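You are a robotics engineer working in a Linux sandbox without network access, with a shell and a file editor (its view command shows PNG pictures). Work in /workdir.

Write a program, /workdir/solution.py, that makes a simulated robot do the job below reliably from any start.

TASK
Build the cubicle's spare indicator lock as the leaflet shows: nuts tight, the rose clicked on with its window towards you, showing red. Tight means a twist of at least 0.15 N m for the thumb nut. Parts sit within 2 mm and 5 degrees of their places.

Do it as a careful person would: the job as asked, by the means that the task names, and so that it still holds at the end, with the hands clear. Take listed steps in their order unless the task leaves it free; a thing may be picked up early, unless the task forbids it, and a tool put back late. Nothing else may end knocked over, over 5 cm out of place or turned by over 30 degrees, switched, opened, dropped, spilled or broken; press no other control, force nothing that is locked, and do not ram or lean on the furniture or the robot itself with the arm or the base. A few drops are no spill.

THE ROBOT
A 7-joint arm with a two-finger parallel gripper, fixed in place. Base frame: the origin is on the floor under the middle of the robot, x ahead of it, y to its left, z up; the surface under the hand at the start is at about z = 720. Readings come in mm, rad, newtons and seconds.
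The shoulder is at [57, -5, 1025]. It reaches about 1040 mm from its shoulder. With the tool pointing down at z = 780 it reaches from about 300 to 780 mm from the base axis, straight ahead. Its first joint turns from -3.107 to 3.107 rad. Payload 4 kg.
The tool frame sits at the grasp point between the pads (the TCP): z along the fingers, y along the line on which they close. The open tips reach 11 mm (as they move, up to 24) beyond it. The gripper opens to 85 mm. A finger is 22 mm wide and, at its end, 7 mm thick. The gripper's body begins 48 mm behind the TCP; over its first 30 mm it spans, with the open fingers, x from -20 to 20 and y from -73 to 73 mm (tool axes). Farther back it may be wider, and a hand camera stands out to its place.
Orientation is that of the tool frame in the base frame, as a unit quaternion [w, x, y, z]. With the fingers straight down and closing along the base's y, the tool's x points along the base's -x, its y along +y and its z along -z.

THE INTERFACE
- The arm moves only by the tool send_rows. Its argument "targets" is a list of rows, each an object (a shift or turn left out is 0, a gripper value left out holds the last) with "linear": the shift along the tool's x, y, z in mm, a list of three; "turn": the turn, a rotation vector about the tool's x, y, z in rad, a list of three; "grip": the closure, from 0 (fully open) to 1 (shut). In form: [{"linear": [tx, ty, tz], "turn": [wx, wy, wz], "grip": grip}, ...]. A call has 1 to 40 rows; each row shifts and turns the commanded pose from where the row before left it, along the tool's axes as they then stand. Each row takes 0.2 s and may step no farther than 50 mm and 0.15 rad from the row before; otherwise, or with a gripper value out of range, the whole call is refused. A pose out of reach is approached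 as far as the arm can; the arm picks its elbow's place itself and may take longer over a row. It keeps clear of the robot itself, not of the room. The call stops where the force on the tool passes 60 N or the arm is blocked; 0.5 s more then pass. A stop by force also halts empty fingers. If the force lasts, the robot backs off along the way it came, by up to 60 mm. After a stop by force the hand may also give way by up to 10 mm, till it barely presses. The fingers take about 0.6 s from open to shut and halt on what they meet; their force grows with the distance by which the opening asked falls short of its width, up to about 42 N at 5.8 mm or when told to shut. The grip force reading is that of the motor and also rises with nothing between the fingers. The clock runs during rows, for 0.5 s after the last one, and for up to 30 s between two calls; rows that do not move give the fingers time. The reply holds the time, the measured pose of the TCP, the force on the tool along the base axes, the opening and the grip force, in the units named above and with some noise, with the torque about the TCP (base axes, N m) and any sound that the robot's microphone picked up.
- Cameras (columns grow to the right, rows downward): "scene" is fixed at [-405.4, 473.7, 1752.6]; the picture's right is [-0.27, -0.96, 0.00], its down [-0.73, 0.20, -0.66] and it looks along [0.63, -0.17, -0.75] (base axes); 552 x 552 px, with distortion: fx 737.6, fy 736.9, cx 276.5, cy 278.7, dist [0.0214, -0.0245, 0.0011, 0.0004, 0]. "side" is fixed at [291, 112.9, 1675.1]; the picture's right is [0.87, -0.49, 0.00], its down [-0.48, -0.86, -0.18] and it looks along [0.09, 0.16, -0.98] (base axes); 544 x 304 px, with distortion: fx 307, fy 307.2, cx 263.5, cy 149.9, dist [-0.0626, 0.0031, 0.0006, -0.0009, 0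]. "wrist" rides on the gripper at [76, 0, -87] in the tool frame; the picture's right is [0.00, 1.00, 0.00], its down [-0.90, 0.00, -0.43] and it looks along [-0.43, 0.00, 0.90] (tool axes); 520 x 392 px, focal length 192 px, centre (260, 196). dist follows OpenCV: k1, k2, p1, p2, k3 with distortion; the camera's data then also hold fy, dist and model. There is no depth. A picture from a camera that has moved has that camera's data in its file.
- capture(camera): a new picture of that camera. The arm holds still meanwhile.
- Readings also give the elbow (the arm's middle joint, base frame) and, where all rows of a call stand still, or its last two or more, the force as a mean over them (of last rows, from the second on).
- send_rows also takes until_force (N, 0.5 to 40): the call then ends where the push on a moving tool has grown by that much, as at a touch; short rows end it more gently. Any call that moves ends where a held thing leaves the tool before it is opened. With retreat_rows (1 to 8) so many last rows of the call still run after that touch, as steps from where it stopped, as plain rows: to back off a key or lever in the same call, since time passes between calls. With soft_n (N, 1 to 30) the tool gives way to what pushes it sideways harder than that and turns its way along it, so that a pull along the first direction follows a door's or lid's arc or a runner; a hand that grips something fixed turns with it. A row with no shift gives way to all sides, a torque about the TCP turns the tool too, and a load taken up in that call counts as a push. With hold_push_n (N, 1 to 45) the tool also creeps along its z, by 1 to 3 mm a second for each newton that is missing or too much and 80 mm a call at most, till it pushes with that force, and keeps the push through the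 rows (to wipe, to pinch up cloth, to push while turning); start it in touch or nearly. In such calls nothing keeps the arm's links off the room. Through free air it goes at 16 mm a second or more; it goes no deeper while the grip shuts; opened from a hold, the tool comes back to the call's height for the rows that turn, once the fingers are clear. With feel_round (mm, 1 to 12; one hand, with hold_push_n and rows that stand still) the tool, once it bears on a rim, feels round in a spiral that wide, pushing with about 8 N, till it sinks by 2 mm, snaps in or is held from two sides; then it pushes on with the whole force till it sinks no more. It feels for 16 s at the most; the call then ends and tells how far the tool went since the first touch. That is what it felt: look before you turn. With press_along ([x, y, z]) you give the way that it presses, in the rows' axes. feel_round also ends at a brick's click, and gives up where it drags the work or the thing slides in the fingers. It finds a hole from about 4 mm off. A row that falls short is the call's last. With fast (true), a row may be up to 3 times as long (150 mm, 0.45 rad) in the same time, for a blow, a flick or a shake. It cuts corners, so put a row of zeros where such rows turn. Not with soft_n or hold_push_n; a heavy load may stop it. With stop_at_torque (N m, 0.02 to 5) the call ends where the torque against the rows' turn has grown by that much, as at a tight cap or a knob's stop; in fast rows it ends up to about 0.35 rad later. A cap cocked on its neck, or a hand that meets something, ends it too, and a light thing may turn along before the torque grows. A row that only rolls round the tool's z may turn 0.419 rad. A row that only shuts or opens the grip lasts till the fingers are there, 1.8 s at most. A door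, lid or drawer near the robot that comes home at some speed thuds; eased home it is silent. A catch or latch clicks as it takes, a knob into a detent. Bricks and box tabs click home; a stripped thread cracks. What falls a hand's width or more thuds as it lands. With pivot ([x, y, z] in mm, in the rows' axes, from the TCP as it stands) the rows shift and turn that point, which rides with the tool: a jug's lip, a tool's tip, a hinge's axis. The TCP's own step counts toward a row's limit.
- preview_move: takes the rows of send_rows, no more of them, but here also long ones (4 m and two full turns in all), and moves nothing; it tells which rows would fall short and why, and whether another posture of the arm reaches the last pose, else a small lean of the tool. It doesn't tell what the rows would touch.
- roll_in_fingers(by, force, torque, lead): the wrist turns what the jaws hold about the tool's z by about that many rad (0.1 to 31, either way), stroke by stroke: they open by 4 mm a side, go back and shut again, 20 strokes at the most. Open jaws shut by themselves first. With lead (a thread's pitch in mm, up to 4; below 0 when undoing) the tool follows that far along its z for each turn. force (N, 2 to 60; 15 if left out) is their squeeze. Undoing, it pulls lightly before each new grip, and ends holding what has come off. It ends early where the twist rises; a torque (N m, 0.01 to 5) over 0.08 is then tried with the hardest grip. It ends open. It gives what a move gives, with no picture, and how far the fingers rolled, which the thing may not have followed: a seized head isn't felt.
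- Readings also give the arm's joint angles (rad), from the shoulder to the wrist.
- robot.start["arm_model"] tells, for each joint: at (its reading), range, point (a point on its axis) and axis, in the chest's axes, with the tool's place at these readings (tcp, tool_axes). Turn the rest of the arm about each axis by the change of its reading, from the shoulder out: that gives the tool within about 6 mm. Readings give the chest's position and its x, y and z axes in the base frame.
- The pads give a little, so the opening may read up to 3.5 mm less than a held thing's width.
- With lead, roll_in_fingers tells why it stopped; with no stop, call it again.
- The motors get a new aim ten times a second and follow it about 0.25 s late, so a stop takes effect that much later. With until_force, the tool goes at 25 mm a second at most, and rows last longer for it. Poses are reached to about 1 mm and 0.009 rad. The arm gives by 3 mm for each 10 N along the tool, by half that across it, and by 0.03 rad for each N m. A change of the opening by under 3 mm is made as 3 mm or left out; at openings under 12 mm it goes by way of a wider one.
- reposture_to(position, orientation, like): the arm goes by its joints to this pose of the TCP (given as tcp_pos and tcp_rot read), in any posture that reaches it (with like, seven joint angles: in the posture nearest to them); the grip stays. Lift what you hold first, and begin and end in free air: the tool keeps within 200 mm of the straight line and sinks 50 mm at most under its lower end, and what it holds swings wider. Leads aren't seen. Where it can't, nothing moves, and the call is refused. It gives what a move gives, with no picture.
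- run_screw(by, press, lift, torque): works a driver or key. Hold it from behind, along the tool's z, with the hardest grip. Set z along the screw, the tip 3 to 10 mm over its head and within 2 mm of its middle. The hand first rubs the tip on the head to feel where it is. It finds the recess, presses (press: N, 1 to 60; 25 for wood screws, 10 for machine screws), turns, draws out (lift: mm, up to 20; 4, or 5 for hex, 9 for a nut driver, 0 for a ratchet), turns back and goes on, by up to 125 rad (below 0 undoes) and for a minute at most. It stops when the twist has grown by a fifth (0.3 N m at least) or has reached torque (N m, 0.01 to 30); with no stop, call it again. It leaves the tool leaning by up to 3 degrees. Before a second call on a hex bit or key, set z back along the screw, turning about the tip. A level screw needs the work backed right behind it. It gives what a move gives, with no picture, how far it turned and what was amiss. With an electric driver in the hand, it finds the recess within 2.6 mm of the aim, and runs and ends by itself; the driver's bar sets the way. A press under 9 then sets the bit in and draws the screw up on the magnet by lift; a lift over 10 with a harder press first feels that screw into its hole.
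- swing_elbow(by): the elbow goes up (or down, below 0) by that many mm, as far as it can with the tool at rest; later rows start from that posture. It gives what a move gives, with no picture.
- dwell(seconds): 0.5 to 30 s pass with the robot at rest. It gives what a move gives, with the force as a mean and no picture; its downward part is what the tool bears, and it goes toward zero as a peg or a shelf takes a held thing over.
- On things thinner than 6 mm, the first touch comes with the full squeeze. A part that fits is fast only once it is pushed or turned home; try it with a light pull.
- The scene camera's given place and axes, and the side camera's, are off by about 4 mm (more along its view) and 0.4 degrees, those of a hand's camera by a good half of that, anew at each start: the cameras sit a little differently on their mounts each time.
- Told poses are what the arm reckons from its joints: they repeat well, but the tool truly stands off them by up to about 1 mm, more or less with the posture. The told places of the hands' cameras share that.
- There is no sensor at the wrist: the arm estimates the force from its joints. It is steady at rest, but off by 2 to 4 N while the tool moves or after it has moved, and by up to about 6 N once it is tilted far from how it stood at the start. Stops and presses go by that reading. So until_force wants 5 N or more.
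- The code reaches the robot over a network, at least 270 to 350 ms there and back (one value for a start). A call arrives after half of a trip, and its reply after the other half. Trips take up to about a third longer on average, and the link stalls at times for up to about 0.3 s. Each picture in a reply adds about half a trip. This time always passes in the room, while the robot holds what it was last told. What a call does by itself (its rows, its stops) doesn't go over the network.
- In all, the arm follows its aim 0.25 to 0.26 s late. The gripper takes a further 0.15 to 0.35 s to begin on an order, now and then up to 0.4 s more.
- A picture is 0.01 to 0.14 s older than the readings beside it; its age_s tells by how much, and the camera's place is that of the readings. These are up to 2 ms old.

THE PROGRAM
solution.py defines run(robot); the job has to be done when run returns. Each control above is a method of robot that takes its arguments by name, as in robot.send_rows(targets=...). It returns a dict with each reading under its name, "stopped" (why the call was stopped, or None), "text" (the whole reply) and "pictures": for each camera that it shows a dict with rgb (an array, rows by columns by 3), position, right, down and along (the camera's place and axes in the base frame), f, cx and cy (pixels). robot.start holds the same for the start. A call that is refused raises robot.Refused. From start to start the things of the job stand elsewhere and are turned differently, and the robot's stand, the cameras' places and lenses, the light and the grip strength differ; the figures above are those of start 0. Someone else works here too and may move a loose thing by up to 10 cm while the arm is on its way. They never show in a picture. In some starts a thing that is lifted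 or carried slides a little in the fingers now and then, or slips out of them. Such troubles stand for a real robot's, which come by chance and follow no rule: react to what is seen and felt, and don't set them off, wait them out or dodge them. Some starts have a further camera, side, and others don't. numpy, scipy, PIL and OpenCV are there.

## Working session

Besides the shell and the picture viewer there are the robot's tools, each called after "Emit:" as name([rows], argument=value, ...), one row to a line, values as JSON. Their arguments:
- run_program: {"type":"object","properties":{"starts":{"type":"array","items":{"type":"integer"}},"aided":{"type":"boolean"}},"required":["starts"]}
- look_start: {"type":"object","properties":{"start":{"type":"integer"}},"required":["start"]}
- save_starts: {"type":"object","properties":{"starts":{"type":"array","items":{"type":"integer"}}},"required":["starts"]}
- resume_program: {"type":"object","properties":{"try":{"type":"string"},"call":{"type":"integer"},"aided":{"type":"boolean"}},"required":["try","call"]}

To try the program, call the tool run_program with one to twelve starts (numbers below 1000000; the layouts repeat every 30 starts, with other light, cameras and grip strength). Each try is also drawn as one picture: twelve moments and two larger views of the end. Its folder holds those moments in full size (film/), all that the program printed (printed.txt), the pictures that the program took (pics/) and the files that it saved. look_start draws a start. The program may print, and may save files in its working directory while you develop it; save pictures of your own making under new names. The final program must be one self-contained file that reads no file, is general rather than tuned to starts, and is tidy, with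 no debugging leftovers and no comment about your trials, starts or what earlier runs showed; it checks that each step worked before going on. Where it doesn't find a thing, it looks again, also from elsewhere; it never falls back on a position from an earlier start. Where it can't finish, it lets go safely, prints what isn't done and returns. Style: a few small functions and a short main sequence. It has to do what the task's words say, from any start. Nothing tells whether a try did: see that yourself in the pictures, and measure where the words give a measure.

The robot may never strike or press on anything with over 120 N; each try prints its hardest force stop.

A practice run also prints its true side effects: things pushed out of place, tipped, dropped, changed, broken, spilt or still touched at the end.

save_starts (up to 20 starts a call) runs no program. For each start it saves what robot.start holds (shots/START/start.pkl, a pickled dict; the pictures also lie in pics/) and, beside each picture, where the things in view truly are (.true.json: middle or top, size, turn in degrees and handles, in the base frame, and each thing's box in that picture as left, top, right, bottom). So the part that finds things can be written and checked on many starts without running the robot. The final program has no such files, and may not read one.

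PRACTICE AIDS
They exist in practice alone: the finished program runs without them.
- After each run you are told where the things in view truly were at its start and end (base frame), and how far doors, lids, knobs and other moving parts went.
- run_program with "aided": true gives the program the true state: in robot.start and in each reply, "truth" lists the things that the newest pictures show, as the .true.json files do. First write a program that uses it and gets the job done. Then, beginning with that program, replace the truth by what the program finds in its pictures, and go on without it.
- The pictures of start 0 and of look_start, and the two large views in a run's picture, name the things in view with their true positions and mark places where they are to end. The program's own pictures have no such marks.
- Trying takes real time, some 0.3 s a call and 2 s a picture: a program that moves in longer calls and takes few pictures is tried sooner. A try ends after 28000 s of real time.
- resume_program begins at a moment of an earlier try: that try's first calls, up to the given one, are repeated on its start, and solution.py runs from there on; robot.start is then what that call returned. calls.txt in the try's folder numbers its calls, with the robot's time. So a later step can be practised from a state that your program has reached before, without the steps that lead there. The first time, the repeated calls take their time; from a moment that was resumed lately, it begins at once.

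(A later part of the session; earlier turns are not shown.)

```bash
cd /workdir && cat exp2.py dev.py t9.py summ.py; ls runs; cat runs/009_start23/printed.txt | head -120
```

```text
import pickle
LOG=[]
def f6(m): 
    t=twist_of(m); return np.r_[t[:3].round(2),np.degrees(t[3:]).round(2)].tolist()
class Spy:
    def __init__(s,r): s.r=r; s.start=r.start; s.n=0
    def __getattr__(s,k):
        def f(**kw):
            r=getattr(s.r,k)(**kw); s.n+=1; s.last=r
            if r.get('stopped'): print('   !call',s.n,k,r.get('time'),r.get('tcp_pos'),r.get('finger_gap'),r['stopped'][:160])
            return r
        return f
def look(arm,tag):
    v=arm.look(); r=arm.robot.last
    arm.truth=r.get('truth'); LOG.append(dict(tag=tag,pic=r['pictures']['wrist'],reading={k:x for k,x in arm.reading.items() if k not in('pictures','truth')},truth=arm.truth))
    return v
def up(m,z): return shift(z=z-m[2,3])@m
def reaches(arm,t): return norm((t@shift(z=-309.5))[:3,3]-(*arm.axis,arm.shoulder_height))<720
def viewpoint(arm,at,yaw,height,lean=0):
    b=arm.bearing(at)
    for out in np.arange(0,.8,.05):
        t=pose(at[:3,3],spin(out*np.array([np.sin(b),-np.cos(b),0])))@turn(z=yaw)@turn(y=lean)@shift(.2*height-76,0,height-87)@DOWN
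        if reaches(arm,t): return t
def run(robot):
    robot=Spy(robot); arm=Arm(robot); truth=robot.start['truth']
    cp=[t for t in truth if t['name']=='cover plate'][0]
    B=pose([*cp['centre'][:2],729])@turn(z=np.radians(cp['yaw']))@shift(y=75); a=heading(B)
    try:
        arm.move(viewpoint(arm,B@shift(y=-25),a+np.pi/2,360)); look(arm,'high'); truth=arm.truth
        for u in (-240,-80,80,240): arm.move(viewpoint(arm,B@shift(u,-20),a,190)); look(arm,'sv')
        for u in (240,80,-80,-240): arm.move(viewpoint(arm,B@shift(u,-20),a+np.pi,190)); look(arm,'sv')
        cover=B@shift(0,-75,8)
        for yaw,lean in ((np.pi,.5),(np.pi,0),(-2.2,.0),(-1.1,0),(0,0)):
            arm.move(cover@shift(0,0,55)@turn(x=lean)@turn(z=yaw)@DOWN@shift(x=-30)); look(arm,'cal')
        for yaw in (0,np.pi):
            arm.move(viewpoint(arm,B@shift(0,50,20),a+yaw,145)); look(arm,'case')
        for t in truth:
            if 'board' in t['name'] or 'leaflet' in t['name'] or not(t['tilt'] or t['foot_top_z'][0]<728): continue
            for yaw,lean in ((np.pi,-.35),(np.pi/2,0),(0,-.35)):
                arm.move(viewpoint(arm,pose(t['centre']),a+yaw,155,0)); look(arm,'odd '+t['name'])
    finally: pickle.dump(LOG,open('log.pkl','wb'))
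import pickle, sys, importlib.util
import numpy as np, cv2
from crops import grid
def load(path='solution.py'):
    sp=importlib.util.spec_from_file_location('S',path); S=importlib.util.module_from_spec(sp); sys.modules['S']=S; sp.loader.exec_module(S); return S
def f6(m):
    from scipy.spatial.transform import Rotation
    return np.r_[m[:3,3].round(2),np.degrees(Rotation.from_matrix(m[:3,:3]).as_rotvec()).round(2)].tolist()
def bright(im): return (255*(im/max(50,np.percentile(im,99.5))).clip(0,1)**.65).astype(np.uint8)
def overlay(v,shape,M,size=380,pad=8,others=(),label=''):
    near,uv,n,seen=(a[0] for a in v.outline(shape,M[None],others))
    if not seen.any(): return np.zeros((10,10,3),np.uint8)
    uv,n=uv[seen],n[seen]; d,w=v.nearest_edges(uv,n,1)
    lo=(uv.min(0)-pad).astype(int).clip(0); hi=(uv.max(0)+pad).astype(int)
    im=bright(v.rgb[lo[1]:hi[1],lo[0]:hi[0],::-1]); s=size/max(im.shape[:2])
    im=cv2.resize(im,None,fx=s,fy=s,interpolation=cv2.INTER_CUBIC)
    for q,dd,ww in zip(uv,d,w): cv2.circle(im,tuple((((q-lo+.5)*s-.5)*16).astype(int)),16,(0,255,0) if abs(dd)<.7 and ww>.3 else (0,0,255),-1,cv2.LINE_AA,4)
    cv2.putText(im,label,(3,14),0,.45,(0,255,255),1)
    return im
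import glob
def logs(pat='runs/01[01]_start*/log.pkl'):
    for f in sorted(glob.glob(pat),key=lambda f:int(f.split('start')[1].split('/')[0])):
        yield int(f.split('start')[1].split('/')[0]),pickle.load(open(f,'rb'))
OFF={'click block':(-3,0,-6.5),'crank hub':(-6,0,-9.5),'sliding latch bar':(0,0,-7),'cover plate':(0,0,-2.5),'thumb nut':(0,0,-6),'red and blue indicator disc':(0,0,-9),'window rose':(0,0,-7)}
def board_of(S,log):
    cp=[t for t in log[0]['truth'] if t['name']=='cover plate'][0]
    return S.pose([*cp['centre'][:2],729])@S.turn(z=np.radians(cp['yaw']))@S.shift(y=75)
from dev import *
import time,itertools,sys
S=load('lib.py'); np.set_printoptions(precision=1,suppress=True,linewidth=200); inv=S.inv; norm=S.norm
SH={'case':S.CASE,'cover plate':S.cover_shape(),'red and blue indicator disc':S.disc_shape(),'crank hub':S.hub_shape(),'thumb nut':S.nut_shape(),'window rose':S.rose_shape(),'sliding latch bar':S.bar_shape(),'click block':S.block_shape()}
M=pickle.load(open('mounts.pkl','rb')); sel=[int(a) for a in sys.argv[1:]]
for s,log in logs():
    if sel and s not in sel: continue
    B=board_of(S,log); views=[S.View(r['pic'],M[s]) for r in log if r['tag']=='sv']; known=[]; print('start',s)
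    for name,sh in SH.items():
        t0=time.time(); T=[t for t in log[0]['truth'] if t['name']==name] or [dict(centre=(B@S.shift(0,50,21))[:3,3],tilt=0,yaw=np.degrees(S.heading(B)))]; out=[]; res=[]
        for p in itertools.islice(S.likely_places(views,B,sh,known),1 if sh.radius>50 or 'disc' in name else 3):
            t=min(T,key=lambda t:norm(p-t['centre'])); d=norm(p-t['centre'])
            a,l=S.search(views,sh,p,True,known[:1]); o=f"d{d:.0f} U{l:.2f}"; 
            if sh.radius<40 and (l<.5 or t['tilt']):
                a2,l2=S.search(views,sh,p,False,known[:1]); o+=f" A{l2:.2f} T{np.degrees(S.tilt(a2)):.0f}"
                if l2>l+.04: a,l=a2,l2
            if d<15: o='*'+o+f" [T{t['tilt']} e{norm(S.apply(a,sh.middle)-t['centre']):.0f} y{np.degrees(S.wrap(S.heading(a)-np.radians(t['yaw']))):.0f}]"
            out.append(o); res.append((l,a))
        res.sort(key=lambda r:-r[0]); known+=[(sh,a) for l,a in res[:len(T)]]
        print('  ',name.split()[-1].ljust(5),f'{time.time()-t0:.0f}s',' | '.join(out))
import pickle, json, glob, numpy as np
for s in range(30):
    d=pickle.load(open(f'shots/{s}/start.pkl','rb'))
    th={}
    for f in sorted(glob.glob(f'shots/{s}/pics/*.true.json')):
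        for t in json.load(open(f))['things']:
            th[(t['name'],tuple(t['centre']))]=t
    cp=[t for t in th.values() if t['name']=='cover plate'][0]
    a=np.radians(cp['yaw']); R=np.array([[np.cos(a),-np.sin(a)],[np.sin(a),np.cos(a)]])
    o=np.array(cp['centre'][:2])+R@np.array([0,75])
    print(s, 'board',o.round(),cp['yaw'], 'tcp',d['tcp_pos'], list(d['pictures']))
    out=[]
    for k,t in sorted(th.items()):
        p=R.T@(np.array(t['centre'][:2])-o)
        if t['name'] in('cover plate','green work board'): continue
        out.append(f"{t['name'].split()[-1]}({p[0]:.0f},{p[1]:.0f}"+(f",z{t['centre'][2]:.0f},T{t['tilt']}" if t['tilt'] or t['foot_top_z'][0]<728 and 'leaflet' not in t['name'] else '')+")")
    print('    ',' '.join(out))
003_start3
004_start10
005_start10
006_start6
007_start23
008_start23
009_start23
010_start20
010_start3
011_start0
011_start1
011_start11
011_start12
011_start17
011_start19
011_start2
011_start24
011_start26
011_start4
011_start6
011_start8
pads [1.14, 0.03, 7.53, 0.0, 0.0, 0.0]
mount [2.06, 0.12, 7.49, 0.01, -0.3, 0.33] cover [367.21, 246.88, 736.24, -0.01, 0.04, -45.22] 0.6630717587241595 [-0.29707448 -0.93934468 -0.23373295]
case [455.63, 335.32, 727.87, -0.06, 0.03, -45.07] 0.5930702747497457
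block fit [1.55, -0.08, 0.33, 0.05, 0.07, -0.04] 0.75
  settle [[-0.2, -0.3], [-0.1, -0.2]]
  at [-0.08, 0.3, 0.17, -0.02, -0.26, -0.07]
  gap 30.0 34.1 [-0.14, 0.14, 0.6, -0.0, 0.0, -0.0] [0.1, 0.3, 0.8]
  held [0.14, -0.51, -0.1, -0.11, -0.53, 0.29] free [-0.34, -0.67, -1.23, -1.18, -2.85, 0.4] 0.59 y 0.06
  held [-0.15, -0.09, -0.07, -0.07, -0.65, 0.13] free [-0.54, -0.09, -0.8, -0.13, -1.51, 0.26] 0.61 y 0.15
  settle [[-0.2, 0.3]]
   !call 38 send_rows 77.3 [432.4, 359.8, 774.5] 30.0 stopped in row 9: the force on the tool changed by as much as was asked; the commanded pose now lies on the ro
  down [0.24, -0.47, 5.64, -0.12, -0.06, 0.14] [1.1, 0.0, -0.2] stopped in row 9: the force on the tool 
  feel [0.34, -0.24, 5.59, 0.34, -1.48, -0.27] time: 94.8
tcp_pos: [432.0, 360.2, 774.5]
tcp_rot: [-0.004, 0.921, -0.388, 0.002]
force: [2.0, -0.5, 5.8]
mean force: [1.41, -1.18, 7.02]
moment: [0.23, 0.31, 0.09]
finger_gap: 30.0
finger_force: 33.7
joint angles: [0.963, 0.819, 0.325, 1.606, -0.344, 0.764, -1.286]
elbow: [241.0, 250.1, 1311.0]
joints allow a turn about the tool's z of: [2.269, -5.411]
the tool went since the first touch: [-0.5, 0.4, 0.1]
chest position: [-0.2, 0.1, 1024.7]
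chest axes: [[1.0, 0.0, 0.0001], [0.0, 1.0, 0.0001], [-0.0001, -0.0001, 1.0]]
  truth [([433.0, 360.0, 749.0], -45.0, 0)]
  seen [0.7, -0.11, 1.69, -0.29, 0.42, -0.04] 0.63
hub fit [-0.42, -0.11, -1.53, 0.09, 0.17, -0.1] 0.48
  settle [[0.1, -0.3]]
  at [0.69, 0.26, -0.15, -0.16, 0.33, 0.01]
  gap 15.9 33.7 [-0.02, 0.1, -0.3, 0.0, -0.0, -0.0] [0.0, -0.2, 0.8]
  held [-0.06, 0.34, -0.02, 0.07, 0.26, -0.55] free [0.18, 1.0, -0.66, 3.38, 1.29, -1.04] 0.44 y -0.12
  held [-0.35, 0.03, -0.02, -0.08, -0.03, 0.18] free [0.19, -0.4, -0.75, -2.14, -0.13, 0.15] 0.51 y -0.08
  settle [[0.9, -0.0], [-0.7, 0.2], [-0.0, 0.1]]
   !call 67 send_rows 135.2 [445.9, 346.7, 775.0] 15.9 stopped in row 9: the force on the tool changed by as much as was asked; the commanded pose now lies on the ro
  down [-0.34, 0.15, -0.78, -0.15, 0.15, 0.19] [1.0, -1.7, -0.1] stopped in row 9: the force on the tool 
  truth [([450.0, 342.0, 752.0], -45.0, 0)]
  seen [-0.52, -0.32, -0.22, -1.4, -0.51, 0.14] 0.45
bar fit [-0.92, 0.4, 0.42, 0.01, 0.32, 0.1] 0.62
  settle [[0.0, -0.0]]
  at [-0.4, 0.32, -0.21, -0.06, 0.1, 0.17]
  gap 15.9 33.4 [-0.04, -0.09, -0.5, -0.0, 0.0, 0.0] [0.7, -1.7, -0.1]
  held [-0.72, 0.28, -0.06, -0.12, 0.65, 0.19] free [-0.86, -0.06, 0.06, -1.74, 0.99, 0.16] 0.42 y 0.01
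  held [-0.21, 0.0, -0.06, 0.27, -0.15, 0.19] free [0.23, 0.37, -0.63, 2.25, -0.58, 0.08] 0.56 y 0.01
  settle [[-0.1, 0.3]]
  down [-0.22, 0.03, 1.34, -0.07, 0.21, -0.03] [-1.5, -2.6, 2.6] None
  truth [([483.0, 309.0, 750.0], -46.0, 0)]
  seen [-0.08, -0.18, 1.37, -0.02, 0.98, -0.99] 0.63
cover fit [0.3, -1.36, -0.33, -0.33, 0.16, -0.2] 0.65
  settle [[-0.5, 1.1], [-0.1, -0.1]]
  at [0.02, 0.45, 0.3, 0.32, -0.13, -0.03]
  gap 55.9 34.1 [0.07, -0.07, -0.2, -0.11, 0.04, 0.0] [0.0, -2.2, -1.6]
  held [-0.37, 0.4, -0.3, 0.07, 0.39, 0.01] free [-0.36, 0.39, -0.44, 0.01, 0.55, -0.01] 0.66 y 0.08
  held [0.15, -0.06, -0.12, -0.07, 0.09, -0.12] free [0.19, -0.06, -0.21, -0.05, 0.18, -0.12] 0.59 y 0.03
  settle [[-0.7, -0.4], [-0.5, 0.2], [-0.1, 0.5], [0.7, -1.5], [0.3, 0.7]]
   !call 127 send_rows 224.5 [455.5, 336.6, 775.3] 55.9 stopped in row 18: the force on the tool changed by as much as was asked; the commanded pose now lies on the r
  down [-0.58, -0.29, 1.65, 0.02, 0.12, -0.24] [-1.3, -0.6, 0.1] stopped in row 18: the force on the tool
  truth [([456.0, 336.0, 759.0], -45.0, 0)]
  seen [-0.62, -0.22, 0.91, 0.7, 0.32, -0.3] 0.65
nut fit [0.44, -0.29, -1.06, -0.02, -0.06, 0.0] 0.65
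  settle [[0.7, 1.1], [-0.3, -0.2], [-0.2, 0.5]]
  at [0.57, 0.2, 0.4, -0.02, 0.26, -0.17]
  gap 20.8 34.5 [-0.21, -0.07, -0.3, -0.0, 0.0, -0.0] [0.1, 0.0, 1.3]
  held [0.16, 0.28, -0.03, 0.15, 0.39, -0.0] free [0.61, 0.32, -1.48, 0.32, 3.46, 0.0] 0.5 y 0.14
  held [-0.21, -0.01, -0.02, -0.01, 0.62, -0.0] free [-0.66, -0.13, -0.07, -0.43, 3.77, -0.0] 0.55 y 0.13
  settle [[0.7, -0.4], [-0.8, -0.1], [0.0, -0.0]]
  down [-0.22, 0.12, -3.91, 0.08, 0.24, -0.04] [-0.2, -0.8, -0.3] None
  roll [0.38, -0.06, -5.98, 2.25, -0.31, -156.2] ['time: 303.6', 'force: [-1.3, -1.5, -0.9]', 'mean force: [-1.4, -1.68, -0.87]', 'moment: [0.25, 0.13, 0.02]', 'finger_gap: 32.1', 'finger_force: 0.1', 'fingers rolled: 9.006', 'strokes: 4']
   nut at [-52.87, -16.18, 33.56] tip 36.41056772333731
  roll [-0.05, -0.9, -6.44, 2.06, -0.22, -132.14] ['time: 348.6', 'force: [-1.6, -1.5, 0.5]', 'mean force: [-1.65, -1.46, 0.4]', 'moment: [0.25, -0.3, -0.14]', 'finger_gap: 31.3', 'finger_force: 0.1', 'fingers rolled: 9.006', 'strokes: 5']
   nut at [-52.81, -16.2, 32.86] tip 35.94927306379056
  roll [0.27, -0.39, -7.3, -1.37, -0.09, 72.52] ['time: 384.3', 'force: [-1.4, -2.0, 1.1]', 'mean force: [-1.22, -1.9, 1.05]', 'moment: [0.5, 0.08, 0.16]', 'finger_gap: 31.3', 'finger_force: 0.1', 'fingers rolled: 9.006', 'strokes: 4']
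   nut at [-52.89, -16.03, 30.61] tip 35.11966896883759
  roll [0.09, -0.16, -7.43, -1.75, 0.17, 96.97] ['time: 428.8', 'force: [-0.7, -2.0, 0.3]', 'mean force: [-0.72, -1.83, 0.45]', 'moment: [0.29, 0.08, 0.06]', 'finger_gap: 31.3', 'finger_force: 0.1', 'fingers rolled: 9.006', 'strokes: 4']
   nut at [-53.08, -16.03, 29.29] tip 35.040813942178616
   !call 171 roll_in_fingers 456.9 [406.8, 362.4, 787.1] 31.3 the twist at the wrist rose to the torque asked for
  roll [0.12, -0.56, -7.21, -3.53, 0.72, 162.89] ['time: 456.9', 'force: [-0.6, -2.3, 0.1]', 'mean force: [-0.66, -2.3, 0.02]', 'moment: [0.39, 0.1, 0.12]', 'finger_gap: 31.3', 'finger_force: 0.0', 'fingers rolled: 3.037', 'strokes: 3', 'stopped: the twist at the wrist rose to the torque asked for']
   nut at [-53.04, -16.22, 29.91] tip 35.341373174695846
  truth [([407.0, 362.0, 765.0], -76.0, 0), ([592.0, 251.0, 735.0], 78.0, 0)]
  seen [0.02, 0.33, 0.17, 0.16, -0.17, -0.0] 0.34
nut2 fit [-0.18, -0.83, -1.04, -0.13, -0.11, -0.0] 0.61
  settle [[0.4, -0.2], [-0.8, -0.2], [0.3, 0.3]]
  at [-0.15, -0.05, 0.2, -0.09, -0.21, 0.23]
  gap 20.0 34.1 [-0.0, 0.14, -0.5, -0.11, 0.04, 0.0] [-1.1, -0.9, 1.5]
  held [0.09, 0.1, -0.01, -0.11, -0.5, 0.0] free [0.59, 0.11, -0.39, -0.06, -2.32, 0.0] 0.56 y -0.09
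  held [0.03, -0.05, -0.03, -0.11, 0.02, 0.0] free [-0.17, -0.1, -0.13, -0.36, 4.19, -0.01] 0.52 y -0.14
  settle [[0.8, -0.4], [-0.4, 0.2], [-0.6, 0.2], [0.5, -0.0], [-0.0, -0.7]]
  down [-0.07, -0.16, -5.24, 0.02, 0.11, 0.0] [-1.0, 0.8, -2.4] None
  roll [-0.39, -0.7, -5.31, -1.21, 1.24, -155.58] ['time: 542.0', 'force: [-0.8, -2.1, 0.4]', 'mean force: [0.05, -2.14, 0.56]', 'moment: [0.27, -0.06, -0.02]', 'finger_gap: 31.3', 'finger_force: 0.2', 'fingers rolled: 9.006', 'strokes: 4']
   nut at [53.28, 15.74, 33.28] tip 37.48992025327438
  roll [0.28, -0.31, -5.84, -1.31, 1.73, -131.51] ['time: 587.1', 'force: [0.2, -2.6, 0.9]', 'mean force: [0.18, -2.64, 0.97]', 'moment: [0.4, 0.17, -0.11]', 'finger_gap: 31.3', 'finger_force: 0.1', 'fingers rolled: 9.006', 'strokes: 5']
   nut at [53.28, 15.74, 32.89] tip 37.07687684690622
  roll [0.23, -1.23, -6.06, 0.84, -0.39, 72.46] ['time: 623.1', 'force: [-1.4, -0.7, -0.5]', 'mean force: [-1.44, -0.86, -0.19]', 'moment: [-0.03, 0.02, 0.1]', 'finger_gap: 31.3', 'finger_force: 0.0', 'fingers rolled: 9.006', 'strokes: 4']
   nut at [53.15, 15.84, 31.9] tip 36.88939921184739
  roll [0.6, 0.0, -5.14, 1.28, -1.45, 96.76] ['time: 667.9', 'force: [0.1, -1.5, -0.8]', 'mean force: [0.21, -1.45, -0.83]', 'moment: [0.11, 0.06, 0.06]', 'finger_gap: 31.3', 'finger_force: 0.1', 'fingers rolled: 9.006', 'strokes: 4']
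   nut at [53.29, 15.95, 30.27] tip 37.634735688179276
   !call 220 roll_in_fingers 695.4 [504.7, 308.5, 789.3] 31.3 the twist at the wrist rose to the torque asked for
  roll [0.67, -0.35, -5.19, 1.7, -2.51, 168.02] ['time: 695.4', 'force: [-1.0, -1.0, 0.1]', 'mean force: [-1.0, -0.98, 0.05]', 'moment: [0.21, 0.0, 0.08]', 'finger_gap: 31.3', 'finger_force: 0.0', 'fingers rolled: 2.461', 'strokes: 3', 'stopped: the twist at the wrist rose to the torque asked for']
   nut at [53.08, 15.91, 29.06] tip 37.7639565355246
  truth [([407.0, 362.0, 765.0], -77.0, 0), ([505.0, 309.0, 765.0], 34.0, 0)]
  seen [0.2, 0.23, -0.04, 0.18, 0.22, 0.0] 0.32
disc fit [0.05, -0.1, -0.54, 0.05, 0.15, -1.45] 0.61
  settle [[-1.3, -0.6], [-0.1, 0.2]]
  at [0.34, -0.32, 0.11, -0.08, 0.08, -0.29]
  gap 34.0 33.2 [0.0, 0.2, 0.1, 0.08, 0.08, 0.0] [-0.7, -1.5, -1.3]
  held [0.28, 0.13, -0.05, 0.62, -0.22, -0.1] free [-0.5, 0.62, -0.94, 2.18, 0.49, 0.14] 0.57 y -0.01
  held [0.11, -0.09, -0.07, 0.34, -0.28, 0.53] free [-0.88, 0.33, -1.18, 1.54, 0.47, 0.57] 0.59 y 0.08
  settle [[0.3, -0.6], [0.3, 0.7], [0.1, -0.2]]
  down [-0.23, -0.06, 0.31, 0.08, 0.28, 0.13] [-1.5, -1.8, 4.2] None
  truth [([446.0, 346.0, 761.0], -44.0, 0)]
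  seen [-0.12, 0.23, -0.39, 0.07, -0.39, 1.12] 0.61
rose fit [0.68, 0.06, -1.12, -0.01, 0.23, 0.04] 0.54
  settle [[1.2, 0.7], [-0.6, -0.2], [-0.0, 0.2]]
  at [-0.3, -0.06, -0.64, -0.11, -0.02, 0.1]
  gap 47.5 33.6 [0.13, -0.06, -0.0, 0.0, 0.0, -0.0] [-0.3, -1.4, -0.5]
  held [-0.06, -0.02, 0.2, -0.08, 0.51, -0.01] free [0.23, 0.01, 0.56, -0.01, 0.24, 0.19] 0.56 y 0.1
  held [0.04, -0.04, 0.01, -0.22, -0.4, 0.17] free [0.1, -0.05, 0.07, -0.32, -0.5, 0.32] 0.6 y 0.13
  settle [[0.0, 0.7], [-0.2, -0.9], [-0.1, -0.2]]
   !call 281 send_rows 777.8 [445.9, 346.5, 783.8] 47.5 stopped in row 9: the force on the tool changed by as much as was asked; the commanded pose now lies on the ro
```

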